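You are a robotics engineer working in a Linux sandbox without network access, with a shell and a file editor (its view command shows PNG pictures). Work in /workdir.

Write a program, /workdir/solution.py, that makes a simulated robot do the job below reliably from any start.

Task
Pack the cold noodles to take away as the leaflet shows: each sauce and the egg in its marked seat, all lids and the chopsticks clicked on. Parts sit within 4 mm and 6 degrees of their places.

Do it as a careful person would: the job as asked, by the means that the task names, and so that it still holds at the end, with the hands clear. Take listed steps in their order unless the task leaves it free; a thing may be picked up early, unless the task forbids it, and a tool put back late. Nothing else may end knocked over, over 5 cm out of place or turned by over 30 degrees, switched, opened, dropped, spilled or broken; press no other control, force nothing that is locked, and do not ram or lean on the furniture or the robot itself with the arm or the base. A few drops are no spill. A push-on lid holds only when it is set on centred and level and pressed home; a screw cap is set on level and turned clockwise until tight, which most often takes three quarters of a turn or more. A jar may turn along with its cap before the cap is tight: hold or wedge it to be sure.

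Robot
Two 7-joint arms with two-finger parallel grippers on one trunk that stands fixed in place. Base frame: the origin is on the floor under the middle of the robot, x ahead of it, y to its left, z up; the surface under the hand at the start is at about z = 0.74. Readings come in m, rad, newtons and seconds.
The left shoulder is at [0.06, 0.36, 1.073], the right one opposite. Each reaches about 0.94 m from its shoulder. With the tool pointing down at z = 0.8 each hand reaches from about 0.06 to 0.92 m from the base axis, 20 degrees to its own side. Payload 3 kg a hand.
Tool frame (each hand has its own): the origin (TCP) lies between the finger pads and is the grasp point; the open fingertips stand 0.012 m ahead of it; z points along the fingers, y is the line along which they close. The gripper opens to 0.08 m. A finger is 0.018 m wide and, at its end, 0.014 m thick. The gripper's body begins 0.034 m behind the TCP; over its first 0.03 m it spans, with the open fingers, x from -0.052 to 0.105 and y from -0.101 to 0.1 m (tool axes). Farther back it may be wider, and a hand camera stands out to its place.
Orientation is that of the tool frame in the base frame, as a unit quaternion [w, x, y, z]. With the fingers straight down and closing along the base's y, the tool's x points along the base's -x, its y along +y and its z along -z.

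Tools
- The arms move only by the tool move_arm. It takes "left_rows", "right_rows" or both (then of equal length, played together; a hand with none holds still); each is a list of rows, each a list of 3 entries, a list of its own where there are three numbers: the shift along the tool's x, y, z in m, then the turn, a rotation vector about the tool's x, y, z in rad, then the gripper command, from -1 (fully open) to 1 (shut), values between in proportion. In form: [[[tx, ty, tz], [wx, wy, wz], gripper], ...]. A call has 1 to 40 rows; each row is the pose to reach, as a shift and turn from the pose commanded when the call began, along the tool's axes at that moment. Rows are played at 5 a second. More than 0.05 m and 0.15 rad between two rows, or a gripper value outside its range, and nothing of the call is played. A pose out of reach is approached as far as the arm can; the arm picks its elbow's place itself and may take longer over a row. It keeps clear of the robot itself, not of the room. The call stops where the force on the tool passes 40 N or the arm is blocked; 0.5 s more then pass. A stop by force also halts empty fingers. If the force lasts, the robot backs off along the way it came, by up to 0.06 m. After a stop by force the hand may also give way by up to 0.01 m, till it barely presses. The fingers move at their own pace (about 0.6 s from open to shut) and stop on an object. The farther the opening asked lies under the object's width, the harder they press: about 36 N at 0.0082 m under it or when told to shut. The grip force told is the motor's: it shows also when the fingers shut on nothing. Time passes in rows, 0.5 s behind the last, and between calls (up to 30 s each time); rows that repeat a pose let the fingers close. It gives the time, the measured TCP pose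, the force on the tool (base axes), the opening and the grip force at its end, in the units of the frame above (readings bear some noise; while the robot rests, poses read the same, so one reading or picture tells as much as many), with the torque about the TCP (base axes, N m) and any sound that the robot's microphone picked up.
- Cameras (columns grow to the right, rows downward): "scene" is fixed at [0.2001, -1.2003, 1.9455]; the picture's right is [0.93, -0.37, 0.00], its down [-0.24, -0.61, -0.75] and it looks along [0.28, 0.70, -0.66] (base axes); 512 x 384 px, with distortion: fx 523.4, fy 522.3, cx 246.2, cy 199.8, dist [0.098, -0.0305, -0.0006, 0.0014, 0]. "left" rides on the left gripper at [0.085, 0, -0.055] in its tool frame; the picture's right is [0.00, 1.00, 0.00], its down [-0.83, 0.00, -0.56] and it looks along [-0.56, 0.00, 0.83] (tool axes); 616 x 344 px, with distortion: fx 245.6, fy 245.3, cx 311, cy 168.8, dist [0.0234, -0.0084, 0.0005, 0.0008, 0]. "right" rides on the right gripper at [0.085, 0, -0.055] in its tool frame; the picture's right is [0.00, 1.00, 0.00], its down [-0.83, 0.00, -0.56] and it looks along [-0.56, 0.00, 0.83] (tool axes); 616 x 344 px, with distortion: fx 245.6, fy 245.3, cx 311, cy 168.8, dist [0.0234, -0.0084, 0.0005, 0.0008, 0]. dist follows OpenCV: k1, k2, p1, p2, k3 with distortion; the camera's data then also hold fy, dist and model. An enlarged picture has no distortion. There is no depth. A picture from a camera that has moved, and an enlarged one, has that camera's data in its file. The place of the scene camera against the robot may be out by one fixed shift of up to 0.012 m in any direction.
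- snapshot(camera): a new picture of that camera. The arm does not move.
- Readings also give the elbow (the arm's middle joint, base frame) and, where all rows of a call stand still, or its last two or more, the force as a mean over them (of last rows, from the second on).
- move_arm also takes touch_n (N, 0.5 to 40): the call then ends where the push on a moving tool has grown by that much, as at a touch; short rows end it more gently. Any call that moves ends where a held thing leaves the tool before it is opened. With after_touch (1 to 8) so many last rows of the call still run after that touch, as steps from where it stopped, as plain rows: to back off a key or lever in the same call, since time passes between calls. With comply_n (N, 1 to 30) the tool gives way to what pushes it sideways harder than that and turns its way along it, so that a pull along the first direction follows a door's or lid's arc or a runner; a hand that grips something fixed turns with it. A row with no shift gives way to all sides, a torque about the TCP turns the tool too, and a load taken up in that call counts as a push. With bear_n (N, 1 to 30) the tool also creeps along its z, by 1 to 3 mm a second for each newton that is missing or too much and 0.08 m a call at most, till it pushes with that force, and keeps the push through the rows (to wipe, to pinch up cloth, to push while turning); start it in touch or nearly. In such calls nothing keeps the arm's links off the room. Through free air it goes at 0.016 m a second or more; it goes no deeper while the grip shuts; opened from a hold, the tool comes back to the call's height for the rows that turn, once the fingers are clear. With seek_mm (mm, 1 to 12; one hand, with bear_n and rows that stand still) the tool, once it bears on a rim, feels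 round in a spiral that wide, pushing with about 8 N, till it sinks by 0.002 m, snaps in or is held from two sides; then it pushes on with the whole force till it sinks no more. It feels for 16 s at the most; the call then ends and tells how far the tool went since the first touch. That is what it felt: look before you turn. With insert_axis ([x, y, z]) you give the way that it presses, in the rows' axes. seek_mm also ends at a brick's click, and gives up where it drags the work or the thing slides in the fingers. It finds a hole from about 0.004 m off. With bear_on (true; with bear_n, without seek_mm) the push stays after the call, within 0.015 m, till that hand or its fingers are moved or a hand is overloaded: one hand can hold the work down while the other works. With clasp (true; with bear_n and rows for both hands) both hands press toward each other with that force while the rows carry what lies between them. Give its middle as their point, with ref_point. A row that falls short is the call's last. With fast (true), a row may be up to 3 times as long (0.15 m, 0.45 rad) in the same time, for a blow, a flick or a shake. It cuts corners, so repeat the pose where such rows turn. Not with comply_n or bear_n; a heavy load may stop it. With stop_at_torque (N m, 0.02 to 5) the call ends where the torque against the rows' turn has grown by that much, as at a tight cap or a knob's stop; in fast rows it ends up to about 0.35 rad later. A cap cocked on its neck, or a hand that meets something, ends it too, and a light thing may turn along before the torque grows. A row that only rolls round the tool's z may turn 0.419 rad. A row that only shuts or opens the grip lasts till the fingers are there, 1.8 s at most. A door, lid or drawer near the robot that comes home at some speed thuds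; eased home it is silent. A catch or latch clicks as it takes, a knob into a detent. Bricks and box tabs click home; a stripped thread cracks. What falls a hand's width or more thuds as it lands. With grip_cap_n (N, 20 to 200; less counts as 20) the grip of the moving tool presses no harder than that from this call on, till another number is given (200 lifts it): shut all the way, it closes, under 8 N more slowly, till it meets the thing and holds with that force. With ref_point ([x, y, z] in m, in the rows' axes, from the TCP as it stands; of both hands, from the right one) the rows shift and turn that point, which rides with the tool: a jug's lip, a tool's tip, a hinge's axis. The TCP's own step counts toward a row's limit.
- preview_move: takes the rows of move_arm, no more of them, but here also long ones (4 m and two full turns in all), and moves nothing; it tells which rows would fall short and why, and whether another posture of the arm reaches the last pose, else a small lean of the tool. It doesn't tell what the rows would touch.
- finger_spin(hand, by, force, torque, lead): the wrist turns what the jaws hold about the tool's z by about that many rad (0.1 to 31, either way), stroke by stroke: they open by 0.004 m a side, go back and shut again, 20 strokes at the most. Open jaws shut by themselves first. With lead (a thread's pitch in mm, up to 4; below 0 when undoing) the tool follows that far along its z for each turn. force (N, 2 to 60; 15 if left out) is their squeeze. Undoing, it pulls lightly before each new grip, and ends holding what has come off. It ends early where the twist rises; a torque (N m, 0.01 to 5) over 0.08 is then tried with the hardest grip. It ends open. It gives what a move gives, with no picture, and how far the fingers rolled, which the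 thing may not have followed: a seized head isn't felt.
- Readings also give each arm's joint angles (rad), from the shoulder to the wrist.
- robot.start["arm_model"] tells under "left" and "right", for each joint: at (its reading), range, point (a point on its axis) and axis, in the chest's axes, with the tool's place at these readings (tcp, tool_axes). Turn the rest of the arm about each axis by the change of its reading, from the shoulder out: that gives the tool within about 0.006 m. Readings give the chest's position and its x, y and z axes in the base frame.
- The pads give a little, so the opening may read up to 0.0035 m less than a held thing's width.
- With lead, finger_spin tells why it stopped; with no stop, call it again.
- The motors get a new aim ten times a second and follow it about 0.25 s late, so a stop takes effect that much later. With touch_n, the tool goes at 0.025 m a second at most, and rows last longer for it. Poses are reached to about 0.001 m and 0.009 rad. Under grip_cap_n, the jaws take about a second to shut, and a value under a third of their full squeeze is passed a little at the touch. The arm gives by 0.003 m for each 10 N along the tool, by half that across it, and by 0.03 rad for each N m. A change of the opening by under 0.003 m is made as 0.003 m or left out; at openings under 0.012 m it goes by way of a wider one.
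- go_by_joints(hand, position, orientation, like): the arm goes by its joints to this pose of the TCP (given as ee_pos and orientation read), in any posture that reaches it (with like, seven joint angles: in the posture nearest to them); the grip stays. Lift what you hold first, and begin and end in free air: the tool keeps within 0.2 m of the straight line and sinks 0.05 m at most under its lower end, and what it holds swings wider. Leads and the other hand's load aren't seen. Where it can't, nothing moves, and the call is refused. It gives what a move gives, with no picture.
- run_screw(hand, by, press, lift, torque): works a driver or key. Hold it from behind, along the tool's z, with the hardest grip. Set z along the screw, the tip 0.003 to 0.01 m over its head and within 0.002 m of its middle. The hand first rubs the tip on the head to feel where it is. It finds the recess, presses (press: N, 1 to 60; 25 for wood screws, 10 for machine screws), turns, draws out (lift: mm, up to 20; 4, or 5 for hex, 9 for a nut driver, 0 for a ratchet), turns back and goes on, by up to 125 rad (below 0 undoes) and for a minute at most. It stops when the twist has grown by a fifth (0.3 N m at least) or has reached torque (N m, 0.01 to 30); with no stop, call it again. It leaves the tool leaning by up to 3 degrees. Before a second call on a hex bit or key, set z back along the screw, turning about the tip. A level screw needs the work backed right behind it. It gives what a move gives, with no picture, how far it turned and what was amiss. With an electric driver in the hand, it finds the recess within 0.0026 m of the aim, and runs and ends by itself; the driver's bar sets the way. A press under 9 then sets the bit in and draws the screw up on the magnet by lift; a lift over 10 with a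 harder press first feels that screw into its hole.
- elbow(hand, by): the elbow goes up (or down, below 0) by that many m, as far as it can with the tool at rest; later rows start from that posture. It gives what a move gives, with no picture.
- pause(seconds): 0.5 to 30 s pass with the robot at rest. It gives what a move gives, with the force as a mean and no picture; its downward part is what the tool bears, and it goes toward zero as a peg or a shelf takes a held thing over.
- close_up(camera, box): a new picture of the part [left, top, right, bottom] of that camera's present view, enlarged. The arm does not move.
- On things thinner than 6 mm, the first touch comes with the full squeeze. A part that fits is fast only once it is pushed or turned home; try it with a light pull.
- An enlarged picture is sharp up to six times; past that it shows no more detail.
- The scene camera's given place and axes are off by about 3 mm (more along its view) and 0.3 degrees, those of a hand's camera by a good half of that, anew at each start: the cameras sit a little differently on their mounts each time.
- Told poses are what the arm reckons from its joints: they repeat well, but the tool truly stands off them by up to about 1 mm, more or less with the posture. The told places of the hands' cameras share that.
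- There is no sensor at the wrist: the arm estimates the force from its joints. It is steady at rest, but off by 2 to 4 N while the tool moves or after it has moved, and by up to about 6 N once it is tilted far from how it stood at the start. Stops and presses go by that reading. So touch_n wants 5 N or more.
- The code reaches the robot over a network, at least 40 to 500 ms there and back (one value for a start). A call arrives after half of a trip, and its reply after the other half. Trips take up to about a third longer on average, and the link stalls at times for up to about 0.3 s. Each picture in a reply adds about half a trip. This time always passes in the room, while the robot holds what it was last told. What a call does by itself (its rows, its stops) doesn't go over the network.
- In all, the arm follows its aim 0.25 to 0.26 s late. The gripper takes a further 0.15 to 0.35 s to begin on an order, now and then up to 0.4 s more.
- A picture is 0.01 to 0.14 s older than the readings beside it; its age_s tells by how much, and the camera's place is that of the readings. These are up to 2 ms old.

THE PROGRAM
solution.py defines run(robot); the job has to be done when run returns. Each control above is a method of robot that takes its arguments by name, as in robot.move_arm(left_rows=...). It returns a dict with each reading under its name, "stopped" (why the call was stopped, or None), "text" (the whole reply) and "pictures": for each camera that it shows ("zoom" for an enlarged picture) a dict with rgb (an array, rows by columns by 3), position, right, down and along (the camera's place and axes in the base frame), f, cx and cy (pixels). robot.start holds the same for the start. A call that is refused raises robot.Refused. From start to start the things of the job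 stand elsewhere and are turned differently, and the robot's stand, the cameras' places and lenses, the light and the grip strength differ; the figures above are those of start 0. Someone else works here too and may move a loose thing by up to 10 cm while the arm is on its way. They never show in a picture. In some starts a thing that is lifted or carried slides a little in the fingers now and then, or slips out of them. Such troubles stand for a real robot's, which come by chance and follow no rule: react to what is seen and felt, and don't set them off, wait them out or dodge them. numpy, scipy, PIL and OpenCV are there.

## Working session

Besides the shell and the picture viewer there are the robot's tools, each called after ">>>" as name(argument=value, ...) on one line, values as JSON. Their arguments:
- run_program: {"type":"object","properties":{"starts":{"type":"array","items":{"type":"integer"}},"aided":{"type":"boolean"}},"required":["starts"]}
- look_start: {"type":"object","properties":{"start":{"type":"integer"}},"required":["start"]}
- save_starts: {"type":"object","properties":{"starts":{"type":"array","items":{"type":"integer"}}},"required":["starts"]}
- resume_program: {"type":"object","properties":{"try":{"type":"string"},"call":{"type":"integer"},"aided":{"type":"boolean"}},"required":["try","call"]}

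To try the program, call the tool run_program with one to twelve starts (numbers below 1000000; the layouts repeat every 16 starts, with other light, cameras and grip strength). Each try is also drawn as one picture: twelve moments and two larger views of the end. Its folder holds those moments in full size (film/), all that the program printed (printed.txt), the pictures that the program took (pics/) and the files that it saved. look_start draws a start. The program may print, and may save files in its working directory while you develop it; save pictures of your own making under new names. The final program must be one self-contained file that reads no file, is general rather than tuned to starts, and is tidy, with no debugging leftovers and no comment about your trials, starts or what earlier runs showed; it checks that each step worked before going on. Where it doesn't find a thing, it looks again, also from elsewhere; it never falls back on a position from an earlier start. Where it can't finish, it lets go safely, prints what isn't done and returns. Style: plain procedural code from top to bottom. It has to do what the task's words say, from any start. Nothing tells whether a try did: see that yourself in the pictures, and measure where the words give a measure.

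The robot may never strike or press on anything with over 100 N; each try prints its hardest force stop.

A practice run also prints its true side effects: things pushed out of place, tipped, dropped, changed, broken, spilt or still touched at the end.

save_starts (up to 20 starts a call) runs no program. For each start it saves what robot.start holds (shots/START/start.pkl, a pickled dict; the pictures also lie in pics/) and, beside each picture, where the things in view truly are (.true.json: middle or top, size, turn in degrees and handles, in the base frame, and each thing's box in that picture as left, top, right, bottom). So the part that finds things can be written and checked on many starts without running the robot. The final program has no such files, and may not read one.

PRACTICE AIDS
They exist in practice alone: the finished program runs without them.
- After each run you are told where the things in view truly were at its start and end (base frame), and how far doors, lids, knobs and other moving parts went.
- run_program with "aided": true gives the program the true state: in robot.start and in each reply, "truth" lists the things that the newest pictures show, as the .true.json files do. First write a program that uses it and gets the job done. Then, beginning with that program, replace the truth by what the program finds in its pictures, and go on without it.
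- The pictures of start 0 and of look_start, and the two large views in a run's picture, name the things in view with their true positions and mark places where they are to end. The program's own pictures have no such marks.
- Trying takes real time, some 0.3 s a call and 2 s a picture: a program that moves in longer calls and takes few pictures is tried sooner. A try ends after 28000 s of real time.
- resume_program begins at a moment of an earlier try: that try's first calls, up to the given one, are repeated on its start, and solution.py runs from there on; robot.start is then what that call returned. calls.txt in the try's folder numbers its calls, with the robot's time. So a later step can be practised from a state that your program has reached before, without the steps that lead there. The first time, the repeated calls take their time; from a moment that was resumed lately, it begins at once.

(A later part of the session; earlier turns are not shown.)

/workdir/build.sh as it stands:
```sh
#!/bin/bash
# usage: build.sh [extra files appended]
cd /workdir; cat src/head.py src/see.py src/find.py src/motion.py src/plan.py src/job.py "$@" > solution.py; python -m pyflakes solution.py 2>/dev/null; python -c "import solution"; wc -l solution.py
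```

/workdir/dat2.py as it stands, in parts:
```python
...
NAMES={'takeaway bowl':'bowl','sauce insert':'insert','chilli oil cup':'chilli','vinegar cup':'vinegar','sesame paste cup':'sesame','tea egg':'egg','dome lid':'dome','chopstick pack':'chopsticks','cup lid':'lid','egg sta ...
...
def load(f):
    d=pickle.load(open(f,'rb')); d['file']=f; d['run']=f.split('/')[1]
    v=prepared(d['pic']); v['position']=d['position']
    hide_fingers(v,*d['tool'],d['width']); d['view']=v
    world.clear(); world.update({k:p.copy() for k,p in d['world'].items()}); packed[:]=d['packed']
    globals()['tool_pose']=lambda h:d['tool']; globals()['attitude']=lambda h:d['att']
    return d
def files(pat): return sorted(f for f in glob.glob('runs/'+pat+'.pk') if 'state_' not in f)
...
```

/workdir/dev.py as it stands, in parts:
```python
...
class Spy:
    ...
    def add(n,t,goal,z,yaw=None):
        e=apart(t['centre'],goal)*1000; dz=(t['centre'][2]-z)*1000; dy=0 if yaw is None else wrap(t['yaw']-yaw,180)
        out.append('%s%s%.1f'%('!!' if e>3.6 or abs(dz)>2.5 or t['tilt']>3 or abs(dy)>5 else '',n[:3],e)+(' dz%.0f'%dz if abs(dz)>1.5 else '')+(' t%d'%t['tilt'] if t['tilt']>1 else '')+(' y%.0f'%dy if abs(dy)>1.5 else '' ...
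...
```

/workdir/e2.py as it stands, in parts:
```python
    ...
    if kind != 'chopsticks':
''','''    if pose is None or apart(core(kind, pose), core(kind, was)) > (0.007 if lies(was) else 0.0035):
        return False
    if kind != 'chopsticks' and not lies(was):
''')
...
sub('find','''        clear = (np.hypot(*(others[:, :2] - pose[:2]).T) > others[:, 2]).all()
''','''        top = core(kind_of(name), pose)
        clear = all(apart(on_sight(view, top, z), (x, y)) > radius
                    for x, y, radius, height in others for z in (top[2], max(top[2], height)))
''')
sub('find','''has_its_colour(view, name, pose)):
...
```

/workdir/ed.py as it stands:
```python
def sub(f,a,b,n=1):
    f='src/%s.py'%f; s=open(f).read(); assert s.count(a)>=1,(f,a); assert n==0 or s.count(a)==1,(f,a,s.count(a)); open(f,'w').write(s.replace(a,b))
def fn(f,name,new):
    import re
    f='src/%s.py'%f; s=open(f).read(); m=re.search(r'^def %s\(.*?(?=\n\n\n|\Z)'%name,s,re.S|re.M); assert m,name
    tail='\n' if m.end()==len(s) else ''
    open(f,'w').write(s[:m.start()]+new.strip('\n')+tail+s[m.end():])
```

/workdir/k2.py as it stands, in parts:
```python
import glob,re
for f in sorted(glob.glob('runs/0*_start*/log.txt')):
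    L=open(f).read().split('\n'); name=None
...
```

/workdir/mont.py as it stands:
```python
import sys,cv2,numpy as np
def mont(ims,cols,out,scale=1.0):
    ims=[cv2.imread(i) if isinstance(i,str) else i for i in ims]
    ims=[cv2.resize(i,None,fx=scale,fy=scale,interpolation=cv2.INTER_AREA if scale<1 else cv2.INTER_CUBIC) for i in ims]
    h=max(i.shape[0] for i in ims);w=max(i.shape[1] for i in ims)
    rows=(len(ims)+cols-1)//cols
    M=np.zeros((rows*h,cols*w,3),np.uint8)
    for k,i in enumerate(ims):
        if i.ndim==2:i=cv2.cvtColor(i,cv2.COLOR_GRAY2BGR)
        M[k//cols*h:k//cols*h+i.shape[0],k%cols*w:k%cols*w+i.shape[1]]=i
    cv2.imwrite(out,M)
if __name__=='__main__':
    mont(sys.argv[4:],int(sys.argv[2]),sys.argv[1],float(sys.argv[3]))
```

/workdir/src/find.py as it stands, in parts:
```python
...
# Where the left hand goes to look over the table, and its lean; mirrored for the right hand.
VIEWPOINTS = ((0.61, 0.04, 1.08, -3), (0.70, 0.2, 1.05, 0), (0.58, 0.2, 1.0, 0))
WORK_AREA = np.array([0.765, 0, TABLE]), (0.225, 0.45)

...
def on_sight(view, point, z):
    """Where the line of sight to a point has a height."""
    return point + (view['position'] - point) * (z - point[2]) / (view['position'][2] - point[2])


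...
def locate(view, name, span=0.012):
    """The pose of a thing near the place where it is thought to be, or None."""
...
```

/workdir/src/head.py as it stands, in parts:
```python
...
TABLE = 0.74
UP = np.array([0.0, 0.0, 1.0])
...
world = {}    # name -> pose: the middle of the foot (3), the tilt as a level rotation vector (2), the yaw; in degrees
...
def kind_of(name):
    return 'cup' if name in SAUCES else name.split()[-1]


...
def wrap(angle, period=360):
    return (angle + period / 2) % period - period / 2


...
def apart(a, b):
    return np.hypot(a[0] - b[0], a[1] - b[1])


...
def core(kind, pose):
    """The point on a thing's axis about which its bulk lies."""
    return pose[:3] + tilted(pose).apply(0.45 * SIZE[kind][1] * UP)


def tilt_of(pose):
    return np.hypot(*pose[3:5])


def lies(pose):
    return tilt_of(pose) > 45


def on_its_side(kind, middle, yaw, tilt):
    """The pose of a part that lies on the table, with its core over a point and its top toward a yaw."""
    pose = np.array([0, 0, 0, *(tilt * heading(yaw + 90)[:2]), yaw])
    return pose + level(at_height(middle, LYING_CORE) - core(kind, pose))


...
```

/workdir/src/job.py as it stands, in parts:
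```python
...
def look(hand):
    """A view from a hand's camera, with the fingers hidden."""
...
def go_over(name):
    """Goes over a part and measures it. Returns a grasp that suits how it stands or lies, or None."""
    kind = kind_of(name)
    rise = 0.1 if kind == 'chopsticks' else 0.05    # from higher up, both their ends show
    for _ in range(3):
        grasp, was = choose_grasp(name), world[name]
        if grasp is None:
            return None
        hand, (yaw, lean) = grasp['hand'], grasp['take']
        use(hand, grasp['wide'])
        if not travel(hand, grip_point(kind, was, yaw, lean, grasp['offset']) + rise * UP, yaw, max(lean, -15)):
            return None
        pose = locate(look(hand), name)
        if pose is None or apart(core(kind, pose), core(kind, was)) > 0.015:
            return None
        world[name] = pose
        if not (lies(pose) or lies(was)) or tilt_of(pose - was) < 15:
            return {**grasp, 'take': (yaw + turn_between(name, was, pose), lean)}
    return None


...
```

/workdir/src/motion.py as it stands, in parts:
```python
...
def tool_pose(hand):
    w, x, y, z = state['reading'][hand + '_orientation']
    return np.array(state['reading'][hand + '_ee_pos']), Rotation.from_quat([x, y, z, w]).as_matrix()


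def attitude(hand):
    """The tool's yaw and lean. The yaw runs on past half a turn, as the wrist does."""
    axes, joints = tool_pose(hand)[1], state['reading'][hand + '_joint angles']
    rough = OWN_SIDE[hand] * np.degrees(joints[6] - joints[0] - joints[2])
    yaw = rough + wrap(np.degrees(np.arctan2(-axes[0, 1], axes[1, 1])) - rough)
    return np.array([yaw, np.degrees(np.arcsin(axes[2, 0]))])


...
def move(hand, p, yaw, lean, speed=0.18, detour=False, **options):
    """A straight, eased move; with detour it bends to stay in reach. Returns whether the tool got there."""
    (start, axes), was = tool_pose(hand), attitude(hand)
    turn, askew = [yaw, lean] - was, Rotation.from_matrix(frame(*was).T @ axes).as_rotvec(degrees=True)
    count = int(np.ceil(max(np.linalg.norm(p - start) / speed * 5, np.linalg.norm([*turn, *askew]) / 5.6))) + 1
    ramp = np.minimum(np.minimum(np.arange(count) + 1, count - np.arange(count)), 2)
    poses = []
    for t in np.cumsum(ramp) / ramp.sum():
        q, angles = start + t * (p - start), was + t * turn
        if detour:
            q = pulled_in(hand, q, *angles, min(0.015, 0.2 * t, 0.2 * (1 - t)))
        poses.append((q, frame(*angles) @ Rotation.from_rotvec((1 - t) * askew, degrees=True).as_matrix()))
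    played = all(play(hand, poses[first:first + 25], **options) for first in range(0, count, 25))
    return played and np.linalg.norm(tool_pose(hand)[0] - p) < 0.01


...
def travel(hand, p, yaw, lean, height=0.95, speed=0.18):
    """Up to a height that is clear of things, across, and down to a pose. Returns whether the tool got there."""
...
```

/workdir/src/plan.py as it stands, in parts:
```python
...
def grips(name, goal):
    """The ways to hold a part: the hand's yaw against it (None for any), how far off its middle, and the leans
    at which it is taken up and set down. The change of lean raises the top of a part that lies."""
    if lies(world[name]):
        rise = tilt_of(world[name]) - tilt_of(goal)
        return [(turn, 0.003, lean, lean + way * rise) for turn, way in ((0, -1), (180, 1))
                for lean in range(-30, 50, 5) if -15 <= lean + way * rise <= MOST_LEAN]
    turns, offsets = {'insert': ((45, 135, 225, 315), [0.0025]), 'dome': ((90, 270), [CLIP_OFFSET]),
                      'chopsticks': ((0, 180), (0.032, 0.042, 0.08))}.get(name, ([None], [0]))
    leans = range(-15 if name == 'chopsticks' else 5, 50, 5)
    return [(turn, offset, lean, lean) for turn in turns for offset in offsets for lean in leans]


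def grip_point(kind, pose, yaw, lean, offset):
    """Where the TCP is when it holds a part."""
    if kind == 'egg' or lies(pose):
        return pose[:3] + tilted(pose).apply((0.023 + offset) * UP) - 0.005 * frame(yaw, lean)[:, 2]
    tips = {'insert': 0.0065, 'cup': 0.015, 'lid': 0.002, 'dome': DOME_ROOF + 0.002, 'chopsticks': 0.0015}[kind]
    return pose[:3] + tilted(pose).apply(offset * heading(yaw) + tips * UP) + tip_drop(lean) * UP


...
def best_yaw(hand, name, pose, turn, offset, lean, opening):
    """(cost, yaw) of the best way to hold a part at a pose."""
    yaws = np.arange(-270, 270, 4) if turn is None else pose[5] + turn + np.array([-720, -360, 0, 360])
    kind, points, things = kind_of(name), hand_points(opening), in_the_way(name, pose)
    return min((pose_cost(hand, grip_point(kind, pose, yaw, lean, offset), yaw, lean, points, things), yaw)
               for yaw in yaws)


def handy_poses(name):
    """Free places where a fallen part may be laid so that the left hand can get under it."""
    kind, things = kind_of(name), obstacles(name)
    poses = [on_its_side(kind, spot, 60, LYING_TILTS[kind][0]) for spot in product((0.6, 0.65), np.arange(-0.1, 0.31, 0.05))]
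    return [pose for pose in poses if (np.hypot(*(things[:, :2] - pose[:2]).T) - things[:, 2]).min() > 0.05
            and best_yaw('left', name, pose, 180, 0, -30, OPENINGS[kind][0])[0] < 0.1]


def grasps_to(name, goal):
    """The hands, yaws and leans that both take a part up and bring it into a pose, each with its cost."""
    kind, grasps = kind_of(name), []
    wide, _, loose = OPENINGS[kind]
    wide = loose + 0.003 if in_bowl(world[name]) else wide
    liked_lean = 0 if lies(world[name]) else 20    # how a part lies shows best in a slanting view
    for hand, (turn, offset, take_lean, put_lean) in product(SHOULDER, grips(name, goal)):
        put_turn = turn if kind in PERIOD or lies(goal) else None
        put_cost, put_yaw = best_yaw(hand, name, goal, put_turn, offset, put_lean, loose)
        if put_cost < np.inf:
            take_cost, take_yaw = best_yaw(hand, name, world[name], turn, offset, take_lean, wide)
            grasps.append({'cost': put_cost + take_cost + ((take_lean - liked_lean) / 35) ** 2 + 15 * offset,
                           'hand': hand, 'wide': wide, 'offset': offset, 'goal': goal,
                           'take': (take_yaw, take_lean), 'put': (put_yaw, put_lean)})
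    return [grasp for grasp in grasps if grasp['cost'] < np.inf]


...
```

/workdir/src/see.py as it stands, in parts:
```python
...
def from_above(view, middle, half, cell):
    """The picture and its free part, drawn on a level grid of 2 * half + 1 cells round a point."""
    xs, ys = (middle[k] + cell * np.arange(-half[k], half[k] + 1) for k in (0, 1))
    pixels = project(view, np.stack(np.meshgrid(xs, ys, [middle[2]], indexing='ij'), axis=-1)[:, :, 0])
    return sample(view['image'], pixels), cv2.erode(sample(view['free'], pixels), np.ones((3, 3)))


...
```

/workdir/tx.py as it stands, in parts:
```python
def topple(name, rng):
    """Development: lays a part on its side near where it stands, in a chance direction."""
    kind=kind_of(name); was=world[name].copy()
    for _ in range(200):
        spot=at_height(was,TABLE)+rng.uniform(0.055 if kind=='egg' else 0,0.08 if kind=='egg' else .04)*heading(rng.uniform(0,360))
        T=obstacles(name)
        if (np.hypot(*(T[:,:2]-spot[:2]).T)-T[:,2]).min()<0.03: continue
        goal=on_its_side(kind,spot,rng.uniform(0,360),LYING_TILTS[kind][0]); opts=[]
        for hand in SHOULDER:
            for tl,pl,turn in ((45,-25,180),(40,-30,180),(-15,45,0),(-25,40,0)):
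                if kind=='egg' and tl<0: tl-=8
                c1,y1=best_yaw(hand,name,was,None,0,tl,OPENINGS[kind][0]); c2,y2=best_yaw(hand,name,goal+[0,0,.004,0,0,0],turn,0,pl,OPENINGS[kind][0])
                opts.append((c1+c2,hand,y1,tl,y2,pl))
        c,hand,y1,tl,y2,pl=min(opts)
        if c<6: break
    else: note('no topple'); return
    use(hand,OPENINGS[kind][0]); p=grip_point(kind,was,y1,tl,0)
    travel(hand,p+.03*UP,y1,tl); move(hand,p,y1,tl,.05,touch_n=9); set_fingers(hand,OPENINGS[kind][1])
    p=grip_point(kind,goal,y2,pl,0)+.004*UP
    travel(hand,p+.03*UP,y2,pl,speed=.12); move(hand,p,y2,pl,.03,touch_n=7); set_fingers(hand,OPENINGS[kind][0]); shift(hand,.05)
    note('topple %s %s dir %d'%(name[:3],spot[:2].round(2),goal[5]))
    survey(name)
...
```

View /workdir/m.png

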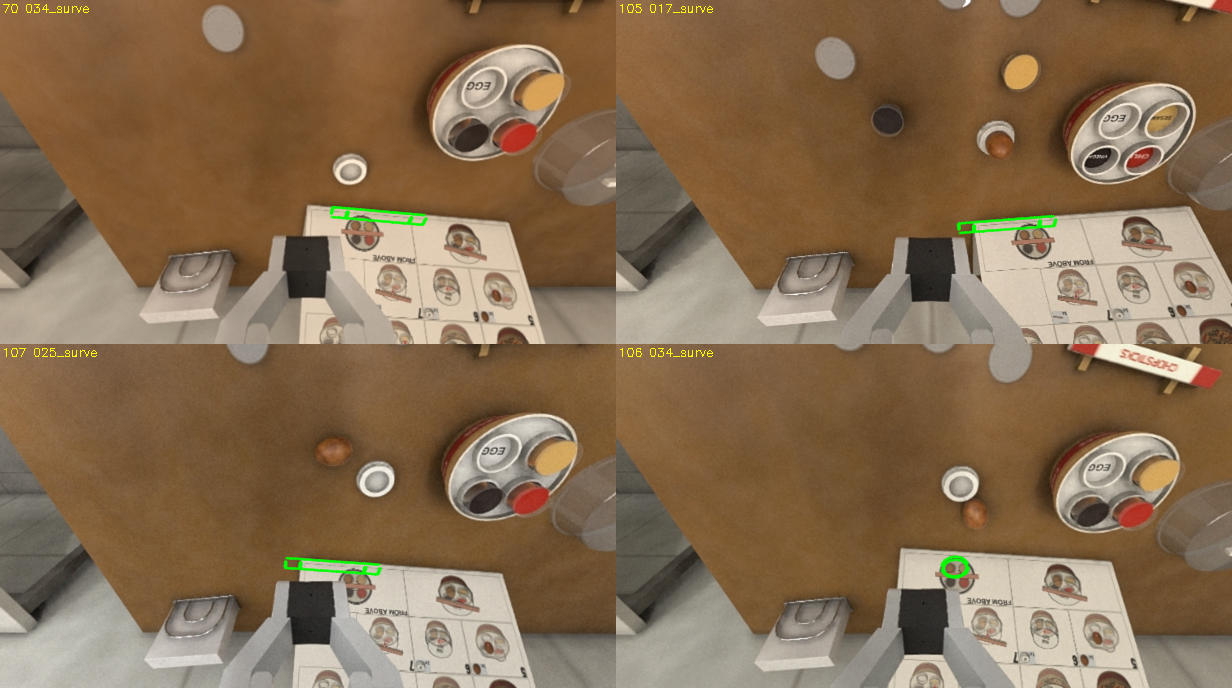

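```bash
cd /workdir && cat > k65.py <<'E'
exec(open('dat2.py').read())
P={}
for f in files('0[23]*/*_survey'):
    d=pickle.load(open(f,'rb'))
    if 'topple' in open(os.path.dirname(f)+'/log.txt').read(): continue
    for t in d['truth']: P.setdefault(NAMES.get(t['name']),[]).append(t['centre'][:2])
for k,v in P.items(): print(k,np.min(v,0),np.max(v,0))
d=load('runs/038_start107/001_survey.pk'); v=d['view']
im,sh=from_above(v,np.array([.7,0,TABLE]),(200,300),.002)
im=im[::-1,::-1,::-1].astype(np.uint8).copy()
for x in (.45,.5,.55,.95): cv2.line(im,(0,int(200-(x-.7)/.002)),(600,int(200-(x-.7)/.002)),(0,255,0)); cv2.putText(im,str(x),(0,int(200-(x-.7)/.002)),0,.4,(0,255,255))
cv2.imwrite('m.png',im)
E
python k65.py
```

```text
bowl [0.732 0.033] [0.794 0.085]
insert [0.508 0.033] [0.794 0.471]
chilli [ 0.686 -0.208] [0.827 0.121]
vinegar [ 0.689 -0.299] [0.846 0.063]
sesame [ 0.685 -0.135] [0.767 0.108]
egg [ 0.707 -0.168] [0.909 0.052]
lid [ 0.575 -0.321] [0.827 0.121]
dome [0.731 0.033] [0.872 0.317]
chopsticks [0.571 0.03 ] [0.795 0.088]
rest [0.571 0.041] [0.65  0.061]
stand [ 0.794 -0.168] [ 0.909 -0.086]
```

View /workdir/m.png

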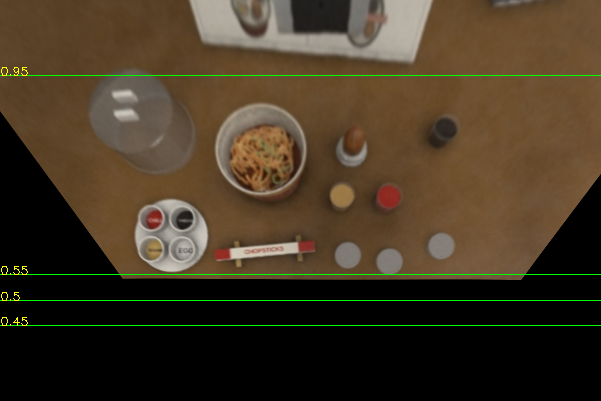

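```bash
cd /workdir && cat > k66.py <<'E'
exec(open('dat2.py').read())
for r in sorted(glob.glob('runs/0[23]*_start*')):
    fs=files(r[5:]+'/*_*')
    if not fs: continue
    first=None; seen=set()
    for f in fs:
        d=pickle.load(open(f,'rb'))
        if first is None: first=d['truth']; continue
        for t in d['truth']:
            n=NAMES.get(t['name']); c=np.array(t['centre'])
            o=[u for u in first if u['name']==t['name']]
            if not o or c[2]>.78 or t['tilt']>5 or n in seen or n in('stand','rest'): continue
            u=min(o,key=lambda u:apart(u['centre'],c))
            if apart(u['centre'],c)>.012 and d['held'] is None:
                seen.add(n); print(r[5:],os.path.basename(f)[:-3],n,u['centre'][:2],'->',t['centre'][:2],'%.0f mm'%(1000*apart(u['centre'],c)),'turn %.0f'%wrap(t['yaw']-u['yaw']))
E
python k66.py | grep -v "^03[678].*\(chilli\|vinegar\|sesame\|egg\)"
```

```text
024_start20 026_pick_up lid [0.689, -0.292] -> [0.698, -0.253] 40 mm turn 1
024_start22 002_pick_up insert [0.644, 0.275] -> [0.625, 0.35] 77 mm turn 0
026_start24 002_pick_up insert [0.659, 0.268] -> [0.681, 0.302] 40 mm turn -1
026_start24 057_survey lid [0.588, -0.089] -> [0.606, -0.091] 18 mm turn -8
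026_start31 041_survey dome [0.827, 0.279] -> [0.834, 0.268] 13 mm turn 0
031_start34 025_pick_up lid [0.633, -0.307] -> [0.666, -0.271] 49 mm turn -4
031_start36 024_survey lid [0.606, -0.185] -> [0.658, -0.152] 62 mm turn -64
031_start38 010_pick_up vinegar [0.816, -0.282] -> [0.761, -0.263] 58 mm turn -8
031_start40 018_pick_up lid [0.588, -0.089] -> [0.642, -0.079] 55 mm turn -1
035_start46 023_pick_up lid [0.623, -0.181] -> [0.608, -0.169] 19 mm turn -6
035_start47 002_pick_up insert [0.626, 0.255] -> [0.655, 0.306] 59 mm turn 1
035_start49 006_pick_up chilli [0.774, -0.184] -> [0.723, -0.155] 59 mm turn 1
035_start51 012_survey vinegar [0.702, -0.254] -> [0.696, -0.269] 16 mm turn -63
035_start52 026_pick_up lid [0.689, -0.292] -> [0.681, -0.244] 49 mm turn -1
035_start55 002_pick_up insert [0.637, 0.284] -> [0.651, 0.245] 41 mm turn 0
035_start58 022_pick_up lid [0.597, -0.184] -> [0.629, -0.218] 47 mm turn -3
035_start61 002_pick_up insert [0.639, 0.255] -> [0.641, 0.301] 46 mm turn 1
035_start61 048_survey dome [0.827, 0.229] -> [0.812, 0.225] 16 mm turn 0
037_start84 014_pick_up lid [0.689, -0.292] -> [0.663, -0.367] 79 mm turn 1
038_start106 002_go_over insert [0.666, 0.293] -> [0.663, 0.352] 59 mm turn -1
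038_start108 003_pick_up insert [0.661, 0.269] -> [0.648, 0.353] 85 mm turn 2
```

```bash
cd /workdir && python - <<'E'
from ed import *
sub('find','(0.58, 0.2, 1.0, 0))','(0.52, 0.2, 1.0, 0))')
sub('find','np.array([0.765, 0, TABLE]), (0.225, 0.45)','np.array([0.71, 0, TABLE]), (0.24, 0.45)')
sub('find','''        top = core(kind_of(name), pose)
        clear = all(apart(on_sight(view, top, z), (x, y)) > radius
                    for x, y, radius, height in others for z in (top[2], max(top[2], height)))
''','''        middle = core(kind_of(name), pose)
        clear = all(apart(on_sight(view, middle, z), (x, y)) > radius
                    for x, y, radius, top in others for z in (middle[2], max(middle[2], top)))
''')
E
./build.sh dev.py tx.py
```

```text
1154 solution.py
```

>>> run_program(starts=[101,103,104,105,107,108,109,110], aided=true)

```text
start 101: the program ran to its end; ended at 327 s after 170 calls; force stops 0; side effects: none; picture: runs/039_start101/film.png
truly, at the start (base frame, m): takeaway bowl middle [0.742, 0.063, 0.771], turned -112.0 degrees; sauce insert middle [0.644, 0.274, 0.748], turned -93.0 degrees; chilli oil cup middle [0.69, -0.185, 0.755], turned -88.0 degrees; vinegar cup middle [0.738, -0.295, 0.755], turned -102.0 degrees; sesame paste cup middle [0.712, -0.099, 0.755], turned -94.0 degrees; tea egg middle [0.794, -0.091, 0.771], turned -74.0 degrees; cup lid middle [0.575, -0.09, 0.744], turned -94.0 degrees; cup lid middle [0.598, -0.183, 0.744], turned -97.0 degrees; cup lid middle [0.611, -0.272, 0.744], turned -58.0 degrees; dome lid middle [0.831, 0.269, 0.775], turned -91.0 degrees; chopstick pack middle [0.601, 0.055, 0.757], turned -90.0 degrees; chopstick rest middle [0.601, 0.05, 0.746],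 turned -90.0 degrees
truly, at the end (base frame, m): takeaway bowl middle [0.742, 0.063, 0.771], turned -112.0 degrees; sauce insert middle [0.742, 0.063, 0.8], turned -90.0 degrees; chilli oil cup middle [0.772, 0.092, 0.811], turned -32.0 degrees; vinegar cup middle [0.772, 0.033, 0.811], turned 49.0 degrees; sesame paste cup middle [0.713, 0.093, 0.811], turned -114.0 degrees; tea egg middle [0.715, 0.031, 0.818], turned 172.0 degrees; cup lid middle [0.575, -0.09, 0.744], turned -94.0 degrees; cup lid middle [0.598, -0.183, 0.744], turned -97.0 degrees; cup lid middle [0.611, -0.272, 0.744], turned -58.0 degrees; dome lid middle [0.831, 0.269, 0.775], turned -91.0 degrees; chopstick pack middle [0.601, 0.055, 0.757], turned -90.0 degrees
packed 4 t=327 cpu=54 | ins0.0 chi0.8 vin0.4 ses0.8 !!egg3.5 dz-5 t69 !!dom224.4 dz-57 !!cho314.2 dz-102 | topple vin [ 0.72 -0.29] dir 288; survey(vinegar)@54; topple egg [ 0.79 -0.17] dir 183; survey(egg)@106; sits(egg)@128; sits(egg)@146; pick_up(egg)@152; survey(egg)@152

start 103: the program ran to its end; ended at 315 s after 155 calls; force stops 0; side effects: none; picture: runs/039_start103/film.png
truly, at the start (base frame, m): takeaway bowl middle [0.786, 0.043, 0.771], turned -90.0 degrees; sauce insert middle [0.637, 0.284, 0.748], turned -93.0 degrees; chilli oil cup middle [0.774, -0.163, 0.755], turned -59.0 degrees; vinegar cup middle [0.819, -0.299, 0.755], turned -60.0 degrees; sesame paste cup middle [0.719, -0.086, 0.755], turned -95.0 degrees; tea egg middle [0.863, -0.132, 0.771], turned -70.0 degrees; cup lid middle [0.584, -0.088, 0.744], turned -86.0 degrees; cup lid middle [0.575, -0.17, 0.744], turned -93.0 degrees; cup lid middle [0.683, -0.251, 0.744], turned -76.0 degrees; dome lid middle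 [0.826, 0.248, 0.775], turned -93.0 degrees; chopstick pack middle [0.597, 0.056, 0.757], turned -81.0 degrees; chopstick rest middle [0.598, 0.051, 0.746], turned -81.0 degrees; egg stand middle [0.863, -0.132, 0.747], turned -70.0 degrees
truly, at the end (base frame, m): takeaway bowl middle [0.786, 0.043, 0.771], turned -90.0 degrees; sauce insert middle [0.787, 0.042, 0.8], turned -90.0 degrees; chilli oil cup middle [0.817, 0.074, 0.811], turned -4.0 degrees; vinegar cup middle [0.817, 0.013, 0.811], turned 56.0 degrees; sesame paste cup middle [0.757, 0.072, 0.811], turned -118.0 degrees; tea egg middle [0.758, 0.015, 0.823], turned -89.0 degrees; cup lid middle [0.584, -0.088, 0.744], turned -86.0 degrees; cup lid middle [0.575, -0.17, 0.744], turned -93.0 degrees; cup lid middle [0.683, -0.251, 0.744], turned -76.0 degrees; dome lid middle [0.826, 0.248, 0.775], turned -93.0 degrees; chopstick pack middle [0.597, 0.056, 0.757], turned -81.0 degrees
packed 5 t=314 cpu=31 | ins1.4 chi2.3 vin0.8 ses0.4 egg2.8 !!dom208.9 dz-57 y-3 !!cho298.8 dz-102 y12 | topple ses [ 0.72 -0.09] dir 219; survey(sesame)@76; topple egg [ 0.81 -0.18] dir 174; survey(egg)@111

start 104: the program ran to its end; ended at 65 s after 37 calls; force stops 0; side effects: none; picture: runs/039_start104/film.png
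truly, at the start (base frame, m): takeaway bowl middle [0.761, 0.045, 0.771], turned -101.0 degrees; sauce insert middle [0.659, 0.268, 0.748], turned -67.0 degrees; chilli oil cup middle [0.726, -0.16, 0.755], turned -98.0 degrees; vinegar cup middle [0.782, -0.236, 0.755], turned -61.0 degrees; sesame paste cup middle [0.739, -0.091, 0.755], turned -89.0 degrees; tea egg middle [0.815, -0.126, 0.771], turned -88.0 degrees; cup lid middle [0.588, -0.089, 0.744], turned -95.0 degrees; cup lid middle [0.642, -0.18, 0.744], turned -73.0 degrees; cup lid middle [0.633, -0.279, 0.744], turned -86.0 degrees; dome lid middle [0.864, 0.294, 0.775], turned -77.0 degrees; chopstick pack middle [0.594, 0.059, 0.757], turned -99.0 degrees; chopstick rest middle [0.593, 0.055, 0.746], turned -99.0 degrees
truly, at the end (base frame, m): takeaway bowl middle [0.761, 0.045, 0.771], turned -101.0 degrees; sauce insert middle [0.761, 0.045, 0.8], turned -90.0 degrees; chilli oil cup middle [0.679, -0.144, 0.755], turned 4.0 degrees; vinegar cup middle [0.782, -0.236, 0.755], turned -61.0 degrees; sesame paste cup middle [0.739, -0.091, 0.755], turned -89.0 degrees; tea egg middle [0.815, -0.126, 0.771], turned -88.0 degrees; cup lid middle [0.588, -0.089, 0.744], turned -95.0 degrees; cup lid middle [0.574, -0.198, 0.744], turned -83.0 degrees; cup lid middle [0.633, -0.279, 0.744], turned -86.0 degrees; dome lid middle [0.864, 0.294, 0.775], turned -77.0 degrees; chopstick pack middle [0.594, 0.059, 0.757], turned -99.0 degrees
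packed 1 t=65 cpu=6 | ins0.0 !!chi245.6 dz-56 !!vin251.5 dz-56 !!ses165.9 dz-56 !!egg164.2 dz-52 !!dom269.5 dz-57 y13 !!cho357.9 dz-102 y-22 | slip@30; reach@31

start 105: the program ran to its end; ended at 452 s after 192 calls; force stops 0; side effects: none; picture: runs/039_start105/film.png
truly, at the start (base frame, m): takeaway bowl middle [0.775, 0.078, 0.771], turned -85.0 degrees; sauce insert middle [0.641, 0.285, 0.748], turned -77.0 degrees; chilli oil cup middle [0.775, -0.178, 0.755], turned -103.0 degrees; vinegar cup middle [0.76, -0.256, 0.755], turned -77.0 degrees; sesame paste cup middle [0.694, -0.076, 0.755], turned -102.0 degrees; tea egg middle [0.801, -0.087, 0.771], turned -104.0 degrees; cup lid middle [0.607, -0.088, 0.744], turned -70.0 degrees; cup lid middle [0.599, -0.165, 0.744], turned -84.0 degrees; cup lid middle [0.68, -0.321, 0.744], turned -77.0 degrees; dome lid middle [0.841, 0.3, 0.775], turned -87.0 degrees; chopstick pack middle [0.605, 0.066, 0.757], turned -99.0 degrees; chopstick rest middle [0.604, 0.061, 0.746], turned -99.0 degrees
truly, at the end (base frame, m): takeaway bowl middle [0.776, 0.079, 0.771], turned -85.0 degrees; sauce insert middle [0.777, 0.08, 0.8], turned -90.0 degrees; chilli oil cup middle [0.807, 0.109, 0.811], turned -25.0 degrees; vinegar cup middle [0.806, 0.05, 0.811], turned 39.0 degrees; sesame paste cup middle [0.747, 0.109, 0.811], turned -142.0 degrees; tea egg middle [0.746, 0.048, 0.818], turned 41.0 degrees; cup lid middle [0.607, -0.088, 0.744], turned -70.0 degrees; cup lid middle [0.599, -0.165, 0.744], turned -84.0 degrees; cup lid middle [0.68, -0.321, 0.744], turned -77.0 degrees; dome lid middle [0.841, 0.3, 0.775], turned -87.0 degrees; chopstick pack middle [0.605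, 0.066, 0.757], turned -99.0 degrees
packed 5 t=450 cpu=25 | ins1.4 chi0.8 vin0.8 ses0.8 !!egg2.6 dz-5 t123 !!dom230.4 dz-57 y3 !!cho332.3 dz-102 y-12 | topple chi [ 0.77 -0.19] dir 221; survey(chilli)@36; topple egg [ 0.79 -0.16] dir 125; survey(egg)@109; go_over(egg)@145; survey(egg)@145; sits(egg)@169

start 107: the program ran to its end; ended at 292 s after 130 calls; force stops 0; side effects: none; picture: runs/039_start107/film.png
truly, at the start (base frame, m): takeaway bowl middle [0.759, 0.061, 0.771], turned -79.0 degrees; sauce insert middle [0.629, 0.256, 0.748], turned -90.0 degrees; chilli oil cup middle [0.696, -0.168, 0.755], turned -72.0 degrees; vinegar cup middle [0.824, -0.274, 0.755], turned -53.0 degrees; sesame paste cup middle [0.698, -0.08, 0.755], turned -95.0 degrees; tea egg middle [0.798, -0.101, 0.771], turned -106.0 degrees; cup lid middle [0.59, -0.094, 0.744], turned -102.0 degrees; cup lid middle [0.578, -0.176, 0.744], turned -91.0 degrees; cup lid middle [0.609, -0.277, 0.744], turned -76.0 degrees; dome lid middle [0.83, 0.287, 0.775], turned -85.0 degrees; chopstick pack middle [0.597, 0.066, 0.757], turned -84.0 degrees; chopstick rest middle [0.597, 0.061, 0.746], turned -84.0 degrees; egg stand middle [0.798, -0.101, 0.747], turned -106.0 degrees
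truly, at the end (base frame, m): takeaway bowl middle [0.759, 0.061, 0.771], turned -79.0 degrees; sauce insert middle [0.76, 0.062, 0.8], turned -90.0 degrees; chilli oil cup middle [0.791, 0.091, 0.811], turned -8.0 degrees; vinegar cup middle [0.79, 0.031, 0.811], turned -170.0 degrees; sesame paste cup middle [0.731, 0.093, 0.811], turned -133.0 degrees; tea egg middle [0.73, 0.029, 0.823], turned 115.0 degrees; cup lid middle [0.59, -0.094, 0.744], turned -102.0 degrees; cup lid middle [0.578, -0.176, 0.744], turned -91.0 degrees; cup lid middle [0.609, -0.277, 0.744], turned -76.0 degrees; dome lid middle [0.83, 0.287, 0.775], turned -85.0 degrees; chopstick pack middle [0.597, 0.066, 0.757], turned -84.0 degrees
packed 5 t=290 cpu=16 | ins1.4 chi1.5 vin1.3 ses1.5 egg3.3 !!dom236.9 dz-57 y5 !!cho321.1 dz-102 | thud@50; slip@50; topple vin [ 0.82 -0.27] dir 113; survey(vinegar)@54; topple egg [ 0.74 -0.13] dir 257; survey(egg)@106

start 108: the program ran to its end; ended at 443 s after 202 calls; force stops 0; side effects: none; picture: runs/039_start108/film.png
truly, at the start (base frame, m): takeaway bowl middle [0.778, 0.085, 0.771], turned -91.0 degrees; sauce insert middle [0.661, 0.269, 0.748], turned -79.0 degrees; chilli oil cup middle [0.792, -0.055, 0.755], turned -61.0 degrees; vinegar cup middle [0.689, -0.222, 0.755], turned -72.0 degrees; sesame paste cup middle [0.713, -0.122, 0.755], turned -91.0 degrees; tea egg middle [0.804, -0.168, 0.771], turned -57.0 degrees; cup lid middle [0.644, -0.09, 0.744], turned -82.0 degrees; cup lid middle [0.597, -0.168, 0.744], turned -83.0 degrees; cup lid middle [0.674, -0.316, 0.744], turned -61.0 degrees; dome lid middle [0.847, 0.282, 0.775], turned -93.0 degrees; chopstick pack middle [0.65, 0.052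, 0.757], turned -90.0 degrees; chopstick rest middle [0.65, 0.047, 0.746], turned -90.0 degrees
truly, at the end (base frame, m): takeaway bowl middle [0.778, 0.085, 0.771], turned -91.0 degrees; sauce insert middle [0.778, 0.086, 0.8], turned -90.0 degrees; chilli oil cup middle [0.808, 0.114, 0.811], turned 131.0 degrees; vinegar cup middle [0.807, 0.055, 0.811], turned 15.0 degrees; sesame paste cup middle [0.749, 0.115, 0.811], turned 83.0 degrees; tea egg middle [0.735, -0.153, 0.759], turned 66.0 degrees; cup lid middle [0.644, -0.09, 0.744], turned -82.0 degrees; cup lid middle [0.597, -0.168, 0.744], turned -83.0 degrees; cup lid middle [0.674, -0.316, 0.744], turned -61.0 degrees; dome lid middle [0.847, 0.282, 0.775], turned -93.0 degrees; chopstick pack middle [0.65, 0.052, 0.757], turned -90.0 degrees
packed 4 t=442 cpu=64 | ins1.0 chi1.7 vin1.5 ses1.0 !!egg209.7 dz-64 t102 !!dom208.7 dz-57 y-3 !!cho302.8 dz-102 y3 | topple chi [ 0.78 -0.08] dir 183; survey(chilli)@37; slip@108; set_down(sesame)@108; survey(sesame)@114; topple egg [ 0.75 -0.15] dir 193; survey(egg)@153; reach@160; go_over(egg)@160; survey(egg)@160; reach@165; go_over(egg)@165; survey(egg)@165; reach@170; go_over(egg)@170; survey(egg)@170; reach@175; go_over(egg)@175; survey(egg)@175; reach@180; go_over(egg)@180; survey(egg)@180; reach@185; go_over(egg)@185; survey(egg)@185; reach@190; go_over(egg)@190; survey(egg)@190; reach@195; go_over(egg)@195; survey(egg)@195

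start 109: the program ran to its end; ended at 315 s after 150 calls; force stops 0; side effects: none; picture: runs/039_start109/film.png
truly, at the start (base frame, m): takeaway bowl middle [0.787, 0.034, 0.771], turned -89.0 degrees; sauce insert middle [0.639, 0.255, 0.748], turned -99.0 degrees; chilli oil cup middle [0.725, -0.177, 0.755], turned -98.0 degrees; vinegar cup middle [0.706, -0.269, 0.755], turned -72.0 degrees; sesame paste cup middle [0.717, -0.104, 0.755], turned -80.0 degrees; tea egg middle [0.811, -0.109, 0.771], turned -124.0 degrees; cup lid middle [0.617, -0.097, 0.744], turned -88.0 degrees; cup lid middle [0.623, -0.183, 0.744], turned -96.0 degrees; cup lid middle [0.621, -0.285, 0.744], turned -68.0 degrees; dome lid middle [0.827, 0.229, 0.775], turned -88.0 degrees; chopstick pack middle [0.617, 0.046, 0.757], turned -121.0 degrees; chopstick rest middle [0.614, 0.041, 0.746], turned -121.0 degrees; egg stand middle [0.811, -0.109, 0.747], turned -124.0 degrees
truly, at the end (base frame, m): takeaway bowl middle [0.787, 0.034, 0.771], turned -89.0 degrees; sauce insert middle [0.788, 0.033, 0.8], turned -90.0 degrees; chilli oil cup middle [0.817, 0.063, 0.811], turned -29.0 degrees; vinegar cup middle [0.818, 0.003, 0.811], turned 49.0 degrees; sesame paste cup middle [0.758, 0.063, 0.811], turned -100.0 degrees; tea egg middle [0.76, 0.005, 0.823], turned -178.0 degrees; cup lid middle [0.617, -0.097, 0.744], turned -88.0 degrees; cup lid middle [0.623, -0.183, 0.744], turned -96.0 degrees; cup lid middle [0.621, -0.285, 0.744], turned -68.0 degrees; dome lid middle [0.827, 0.229, 0.775], turned -88.0 degrees; chopstick pack middle [0.617, 0.046, 0.757], turned -121.0 degrees
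packed 5 t=314 cpu=15 | ins1.4 chi0.8 vin0.4 ses0.4 egg2.4 !!dom199.1 dz-57 y2 !!cho278.5 dz-102 y-33 | topple ses [ 0.74 -0.14] dir 250; survey(sesame)@75; topple egg [ 0.78 -0.18] dir 98; survey(egg)@107

start 110: the program ran to its end; ended at 356 s after 152 calls; force stops 0; side effects: none; picture: runs/039_start110/film.png
truly, at the start (base frame, m): takeaway bowl middle [0.742, 0.052, 0.771], turned -76.0 degrees; sauce insert middle [0.659, 0.252, 0.748], turned -94.0 degrees; chilli oil cup middle [0.7, -0.179, 0.755], turned -90.0 degrees; vinegar cup middle [0.846, -0.251, 0.755], turned -99.0 degrees; sesame paste cup middle [0.688, -0.103, 0.755], turned -81.0 degrees; tea egg middle [0.804, -0.098, 0.771], turned -62.0 degrees; cup lid middle [0.603, -0.094, 0.744], turned -91.0 degrees; cup lid middle [0.623, -0.181, 0.744], turned -83.0 degrees; cup lid middle [0.637, -0.275, 0.744], turned -106.0 degrees; dome lid middle [0.839, 0.275, 0.775], turned -84.0 degrees; chopstick pack middle [0.596, 0.052, 0.757], turned -85.0 degrees; chopstick rest middle [0.596, 0.047, 0.746], turned -85.0 degrees; egg stand middle [0.804, -0.098, 0.747], turned -62.0 degrees
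truly, at the end (base frame, m): takeaway bowl middle [0.742, 0.052, 0.771], turned -76.0 degrees; sauce insert middle [0.741, 0.052, 0.8], turned -90.0 degrees; chilli oil cup middle [0.771, 0.081, 0.811], turned -49.0 degrees; vinegar cup middle [0.771, 0.021, 0.811], turned 63.0 degrees; sesame paste cup middle [0.712, 0.08, 0.811], turned -117.0 degrees; tea egg middle [0.712, 0.023, 0.823], turned -119.0 degrees; cup lid middle [0.603, -0.094, 0.744], turned -91.0 degrees; cup lid middle [0.623, -0.181, 0.744], turned -83.0 degrees; cup lid middle [0.637, -0.275, 0.744], turned -106.0 degrees; dome lid middle [0.839, 0.275, 0.775], turned -84.0 degrees; chopstick pack middle [0.596, 0.052, 0.757], turned -85.0 degrees
packed 5 t=354 cpu=18 | ins1.0 chi0.8 vin1.3 ses1.8 egg1.0 !!dom243.2 dz-57 y6 !!cho329.8 dz-102 | topple vin [ 0.83 -0.25] dir 204; survey(vinegar)@55; topple egg [ 0.74 -0.09] dir 314; survey(egg)@111
```

```bash
cd /workdir && F='survey \(insert\|dome\|chop\|.* lid\|bowl\|vin\|ses\|chi\)'; for s in 101 105; do grep -v "$F" runs/039_start$s/log.txt | sed -n '/topple egg/,/sits(egg)/p' | grep -v "^ look\|^   move True\|NOTE" | cut -c1-200; echo; done; grep -v "$F" runs/039_start108/log.txt | sed -n '/topple egg/,+12p' | cut -c1-250; tail -8 runs/039_start104/log.txt | cut -c1-250
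```

```text
  survey egg [   0.806   -0.166    0.758    4.682  -83.869 -176.805] err [22.6  0.3 25.8] dyaw 0.0 tilt 84/102
=== PACK egg call 111
 grasp egg {'cost': 11.1, 'hand': 'right', 'wide': 0.06, 'offset': 0.0, 'goal': [0.71, 0.03, 0.8, 0.0, 0.0, -176.81], 'take': [3.19, -30.0], 'put': [126.0, 54.0]}
  locate egg [  0.8084  -0.1673   0.7578  -0.6138 -83.9978 179.5813] err [25.4 -1.3 25.8] dyaw 0.0 tilt 84/102
  go_over egg True call 114
  locate egg [   0.8089   -0.1665    0.7654    0.8675 -101.9963 -179.5127] err [25.9 -0.5 33.4] dyaw 0.0 tilt 102/102
   fingers 0.0370 0.0389 7.9
  pick_up egg True call 118
  in_fingers egg change [0. 0. 0. 0. 0. 0.] err [-0.9  1.9  0.5] dyaw 0.0 tilt 0/18 w 0.0389 8.4
  locate insert [  0.7431   0.0618   0.791    0.       0.     -90.1169] err [ 0.1 -1.2 -1. ] dyaw -0.1 tilt 0/0
   fingers 0.0480 0.0478 0.1
  set_down egg True call 127
  locate egg [0.7158 0.0283 0.796  0.     0.     0.    ] err [-1.2  1.3  2. ] dyaw 0.0 tilt 0/38
  sits egg False [ 2.5 -3.8 -0.   0.   0.   0. ]

  survey egg [  0.772  -0.128   0.758  78.766  29.188 -69.667] err [-9.8 24.4 25.8] dyaw 0.0 tilt 84/102
=== PACK egg call 113
 grasp egg {'cost': 4.77, 'hand': 'right', 'wide': 0.06, 'offset': 0.0, 'goal': [0.75, 0.05, 0.8, 0.0, 0.0, -69.67], 'take': [110.33, -30.0], 'put': [130.0, 54.0]}
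  locate egg [  0.796   -0.1775   0.7654 -89.1266 -49.6029 119.0979] err [ 14.  -25.5  33.4] dyaw 0.0 tilt 102/102
 grasp egg {'cost': 0.12, 'hand': 'right', 'wide': 0.06, 'offset': 0.0, 'goal': [0.59, 0.23, 0.76, -72.75, 42.0, 60.0], 'take': [119.1, 5.0], 'put': [60.0, -13.0]}
  locate egg [  0.7958  -0.1775   0.7654 -90.6348 -46.7903 117.3051] err [ 13.8 -25.5  33.4] dyaw 0.0 tilt 102/102
  go_over egg True call 120
  locate egg [  0.7958  -0.1779   0.7654 -89.7421 -48.4804 118.3788] err [ 13.8 -25.9  33.4] dyaw 0.0 tilt 102/102
   fingers 0.0370 0.0392 5.3
  pick_up egg True call 124
   fingers 0.0480 0.048 0.1
 grasp egg {'cost': 1.5, 'hand': 'left', 'wide': 0.06, 'offset': 0.0, 'goal': [0.75, 0.05, 0.8, 0.0, 0.0, 60.24], 'take': [-119.76, -30.0], 'put': [-134.0, 54.22]}
  locate egg [   0.6169    0.2733    0.7578   65.4318  -52.6752 -128.8354] err [14.9 18.3 24.8] dyaw 0.0 tilt 84/84
 grasp egg {'cost': 10.11, 'hand': 'right', 'wide': 0.06, 'offset': 0.0, 'goal': [0.75, 0.05, 0.8, 0.0, 0.0, -128.84], 'take': [51.16, -30.0], 'put': [130.0, 54.0]}
  locate egg [  0.5877   0.229    0.7654 -89.4702  48.9805  61.3015] err [-14.3 -26.   32.4] dyaw 0.0 tilt 102/84
 grasp egg {'cost': 0.08, 'hand': 'left', 'wide': 0.06, 'offset': 0.0, 'goal': [0.59, 0.23, 0.76, -72.75, 42.0, 60.0], 'take': [-118.7, 0.0], 'put': [-120.0, 18.0]}
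  locate egg [  0.5886   0.2329   0.7578 -71.642   43.8568  58.5265] err [-13.4 -22.1  24.8] dyaw 0.0 tilt 84/84
  go_over egg False call 145
  survey egg [  0.591   0.23    0.758 -76.13   35.499  65.001] err [-11.1 -24.6  24.8] dyaw 0.0 tilt 84/84
 grasp egg {'cost': 1.5, 'hand': 'left', 'wide': 0.06, 'offset': 0.0, 'goal': [0.75, 0.05, 0.8, 0.0, 0.0, 65.0], 'take': [-115.0, -30.0], 'put': [-134.0, 54.0]}
  locate egg [   0.6156    0.274     0.7578   68.8981  -48.0525 -124.8936] err [13.6 19.  24.8] dyaw 0.0 tilt 84/84
 grasp egg {'cost': 10.07, 'hand': 'right', 'wide': 0.06, 'offset': 0.0, 'goal': [0.75, 0.05, 0.8, 0.0, 0.0, -124.89], 'take': [55.11, -30.0], 'put': [130.0, 54.0]}
  locate egg [   0.6138    0.2718    0.7578   70.0118  -46.415  -123.5428] err [11.8 16.8 24.8] dyaw 0.0 tilt 84/84
  go_over egg True call 156
  locate egg [   0.6141    0.2712    0.7578   70.2595  -46.0391 -123.2357] err [12.1 16.2 24.8] dyaw 0.0 tilt 84/84
   fingers 0.0370 0.0392 4.9
  pick_up egg True call 160
  in_fingers egg change [0. 0. 0. 0. 0. 0.] err [0.5 0.9 5.5] dyaw 0.0 tilt 0/168 w 0.0392 5.1
  locate insert [  0.7766   0.0776   0.7914   0.       0.     -89.8527] err [ 0.6 -0.4 -0.6] dyaw 0.1 tilt 0/0
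   >> call 166 400.0 stopped in row 6 (right hand): the force on the tool changed by as much as was asked; the commanded pose now lies on the row's line, as far along as the tool got
   move False call 166 off [-0.1  0.5  5.9] [-0.3 -0. ] F [-0.5, -1.7, 2.6]
   fingers 0.0480 0.048 0.0
  set_down egg True call 168
  locate egg [0.7543 0.0443 0.796  0.     0.     0.    ] err [ 5.3 -3.7  6. ] dyaw 0.0 tilt 0/123
  sits egg False [ 7.3 -3.5  0.   0.   0.   0. ]

NOTE topple egg [ 0.75 -0.15] dir 193
NOTE survey(egg)@153
 look 26 survey right call 156 t 335.8
  survey egg [   0.761   -0.149    0.758   12.2    -83.109 -171.649] err [26.2  3.7 25.8] dyaw 0.0 tilt 84/102
=== PACK egg call 156
 grasp egg {'cost': 2.49, 'hand': 'left', 'wide': 0.06, 'offset': 0.0, 'goal': [0.75, 0.06, 0.8, 0.0, 0.0, -171.65], 'take': [8.35, -30.0], 'put': [-138.0, 54.0]}
   >> call 160 350.1 left hand out of reach, approached as far as the arm can: row 4 (row 4: the arm is stretched; short by 0.023 m and 0.0 rad)
NOTE reach@160
   move False call 160 off [-3.   2.2 40.3] [ 0.2 -0.3] F [-0.9, 1.2, 0.6]
  go_over egg False call 160
NOTE go_over(egg)@160
NOTE survey(egg)@160
 look 27 survey left call 163 t 354.1
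   fingers 0.0400 0.0446 19.5
   >> call 30 56.4 stopped in row 7 (left hand): the held thing left the tool; the commanded pose is now the measured one
NOTE slip@30
   move False call 30 off [ -0.2   0.3 -43.1] [-0.  -0.1] F [-0.3, 1.9, -1.3]
   >> call 31 58.5 left hand out of reach, approached as far as the arm can: row 7 (row 7: the arm is stretched; short by 0.007 m and 0.122 rad)
NOTE reach@31
Stopped, row 1 steps farther than a row can; nothing moved. Not done: chilli, vinegar, sesame, egg, dome, chopsticks
ins0.0 !!chi245.6 dz-56 !!vin251.5 dz-56 !!ses165.9 dz-56 !!egg164.2 dz-52 !!dom269.5 dz-57 y13 !!cho357.9 dz-102 y-22
```

```bash
cd /workdir && cat > e3.py <<'E'
from ed import *
sub('plan','''            grasps.append({''','''            if lies(world[name]):
                take_cost += best_yaw(hand, name, world[name], turn, offset, max(take_lean, 0), wide)[0]
            grasps.append({''')
fn('job','go_over','''def look_from_over(name, grasp, rise):
    """Goes to a height over a grasp and measures the part anew. Returns its pose if it is still there, or None."""
    kind, hand, (yaw, lean), was = kind_of(name), grasp['hand'], grasp['take'], world[name]
    p = grip_point(kind, was, yaw, lean, grasp['offset']) + rise * UP
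    lean = max(lean, 0) if lies(was) else lean
    near = apart(tool_pose(hand)[0], p) < 0.02 and abs(attitude(hand)[0] - yaw) < 15 and tool_pose(hand)[0][2] < p[2] + 0.08
    if not (move(hand, p, yaw, lean, 0.05, touch_n=9) if near else travel(hand, p, yaw, lean)):
        return None
    return locate(look(hand), name)
''')
E
python - <<'E'
from ed import *
sub('plan','''            grasps.append({''','''            if lies(world[name]):
                take_cost += best_yaw(hand, name, world[name], turn, offset, look_lean(name, take_lean), wide)[0]
            grasps.append({''')
sub('plan','''def handy_poses(name):''','''def look_lean(name, lean):
    """The hand's lean when it looks at a part that it is about to take; with a low camera, a fallen one shows badly."""
    return max(lean, 0) if lies(world[name]) else lean


def handy_poses(name):''')
sub('job','max(lean, -15)','look_lean(name, lean)',0)
sub('job','''        if not (lies(pose) or lies(was)) or tilt_of(pose - was) < 15:''','''        if rests_alike(pose, was):''')
sub('job','''    if pose is None or apart(core(kind, pose), core(kind, was)) > (0.007 if lies(was) else 0.0035):
        return False
    if kind != 'chopsticks' and not lies(was):''','''    if pose is None or apart(core(kind, pose), core(kind, was)) > 0.0035 or not rests_alike(pose, was):
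        return False
    if kind != 'chopsticks':''')
sub('head','''def on_its_side(''','''def rests_alike(a, b):
    return tilt_of(a - b) < 15 or not (lies(a) or lies(b))


def on_its_side(''')
sub('motion','''    poses = []
''','''    poses, last = [], start
''')
sub('motion','''        poses.append((q, frame''','''        last = last + (q - last) / max(1.0, np.linalg.norm(q - last) / 0.049)
        poses.append((last, frame''')
E
sed -i 's/    travel(hand,p+.03\*UP,y2,pl,speed=.12); move(hand,p,y2,pl,.03,touch_n=7);/    travel(hand,p+.03*UP,y2,pl,speed=.12) and move(hand,p,y2,pl,.03,touch_n=7);/' tx.py
./build.sh dev.py
```

```text
1136 solution.py
```

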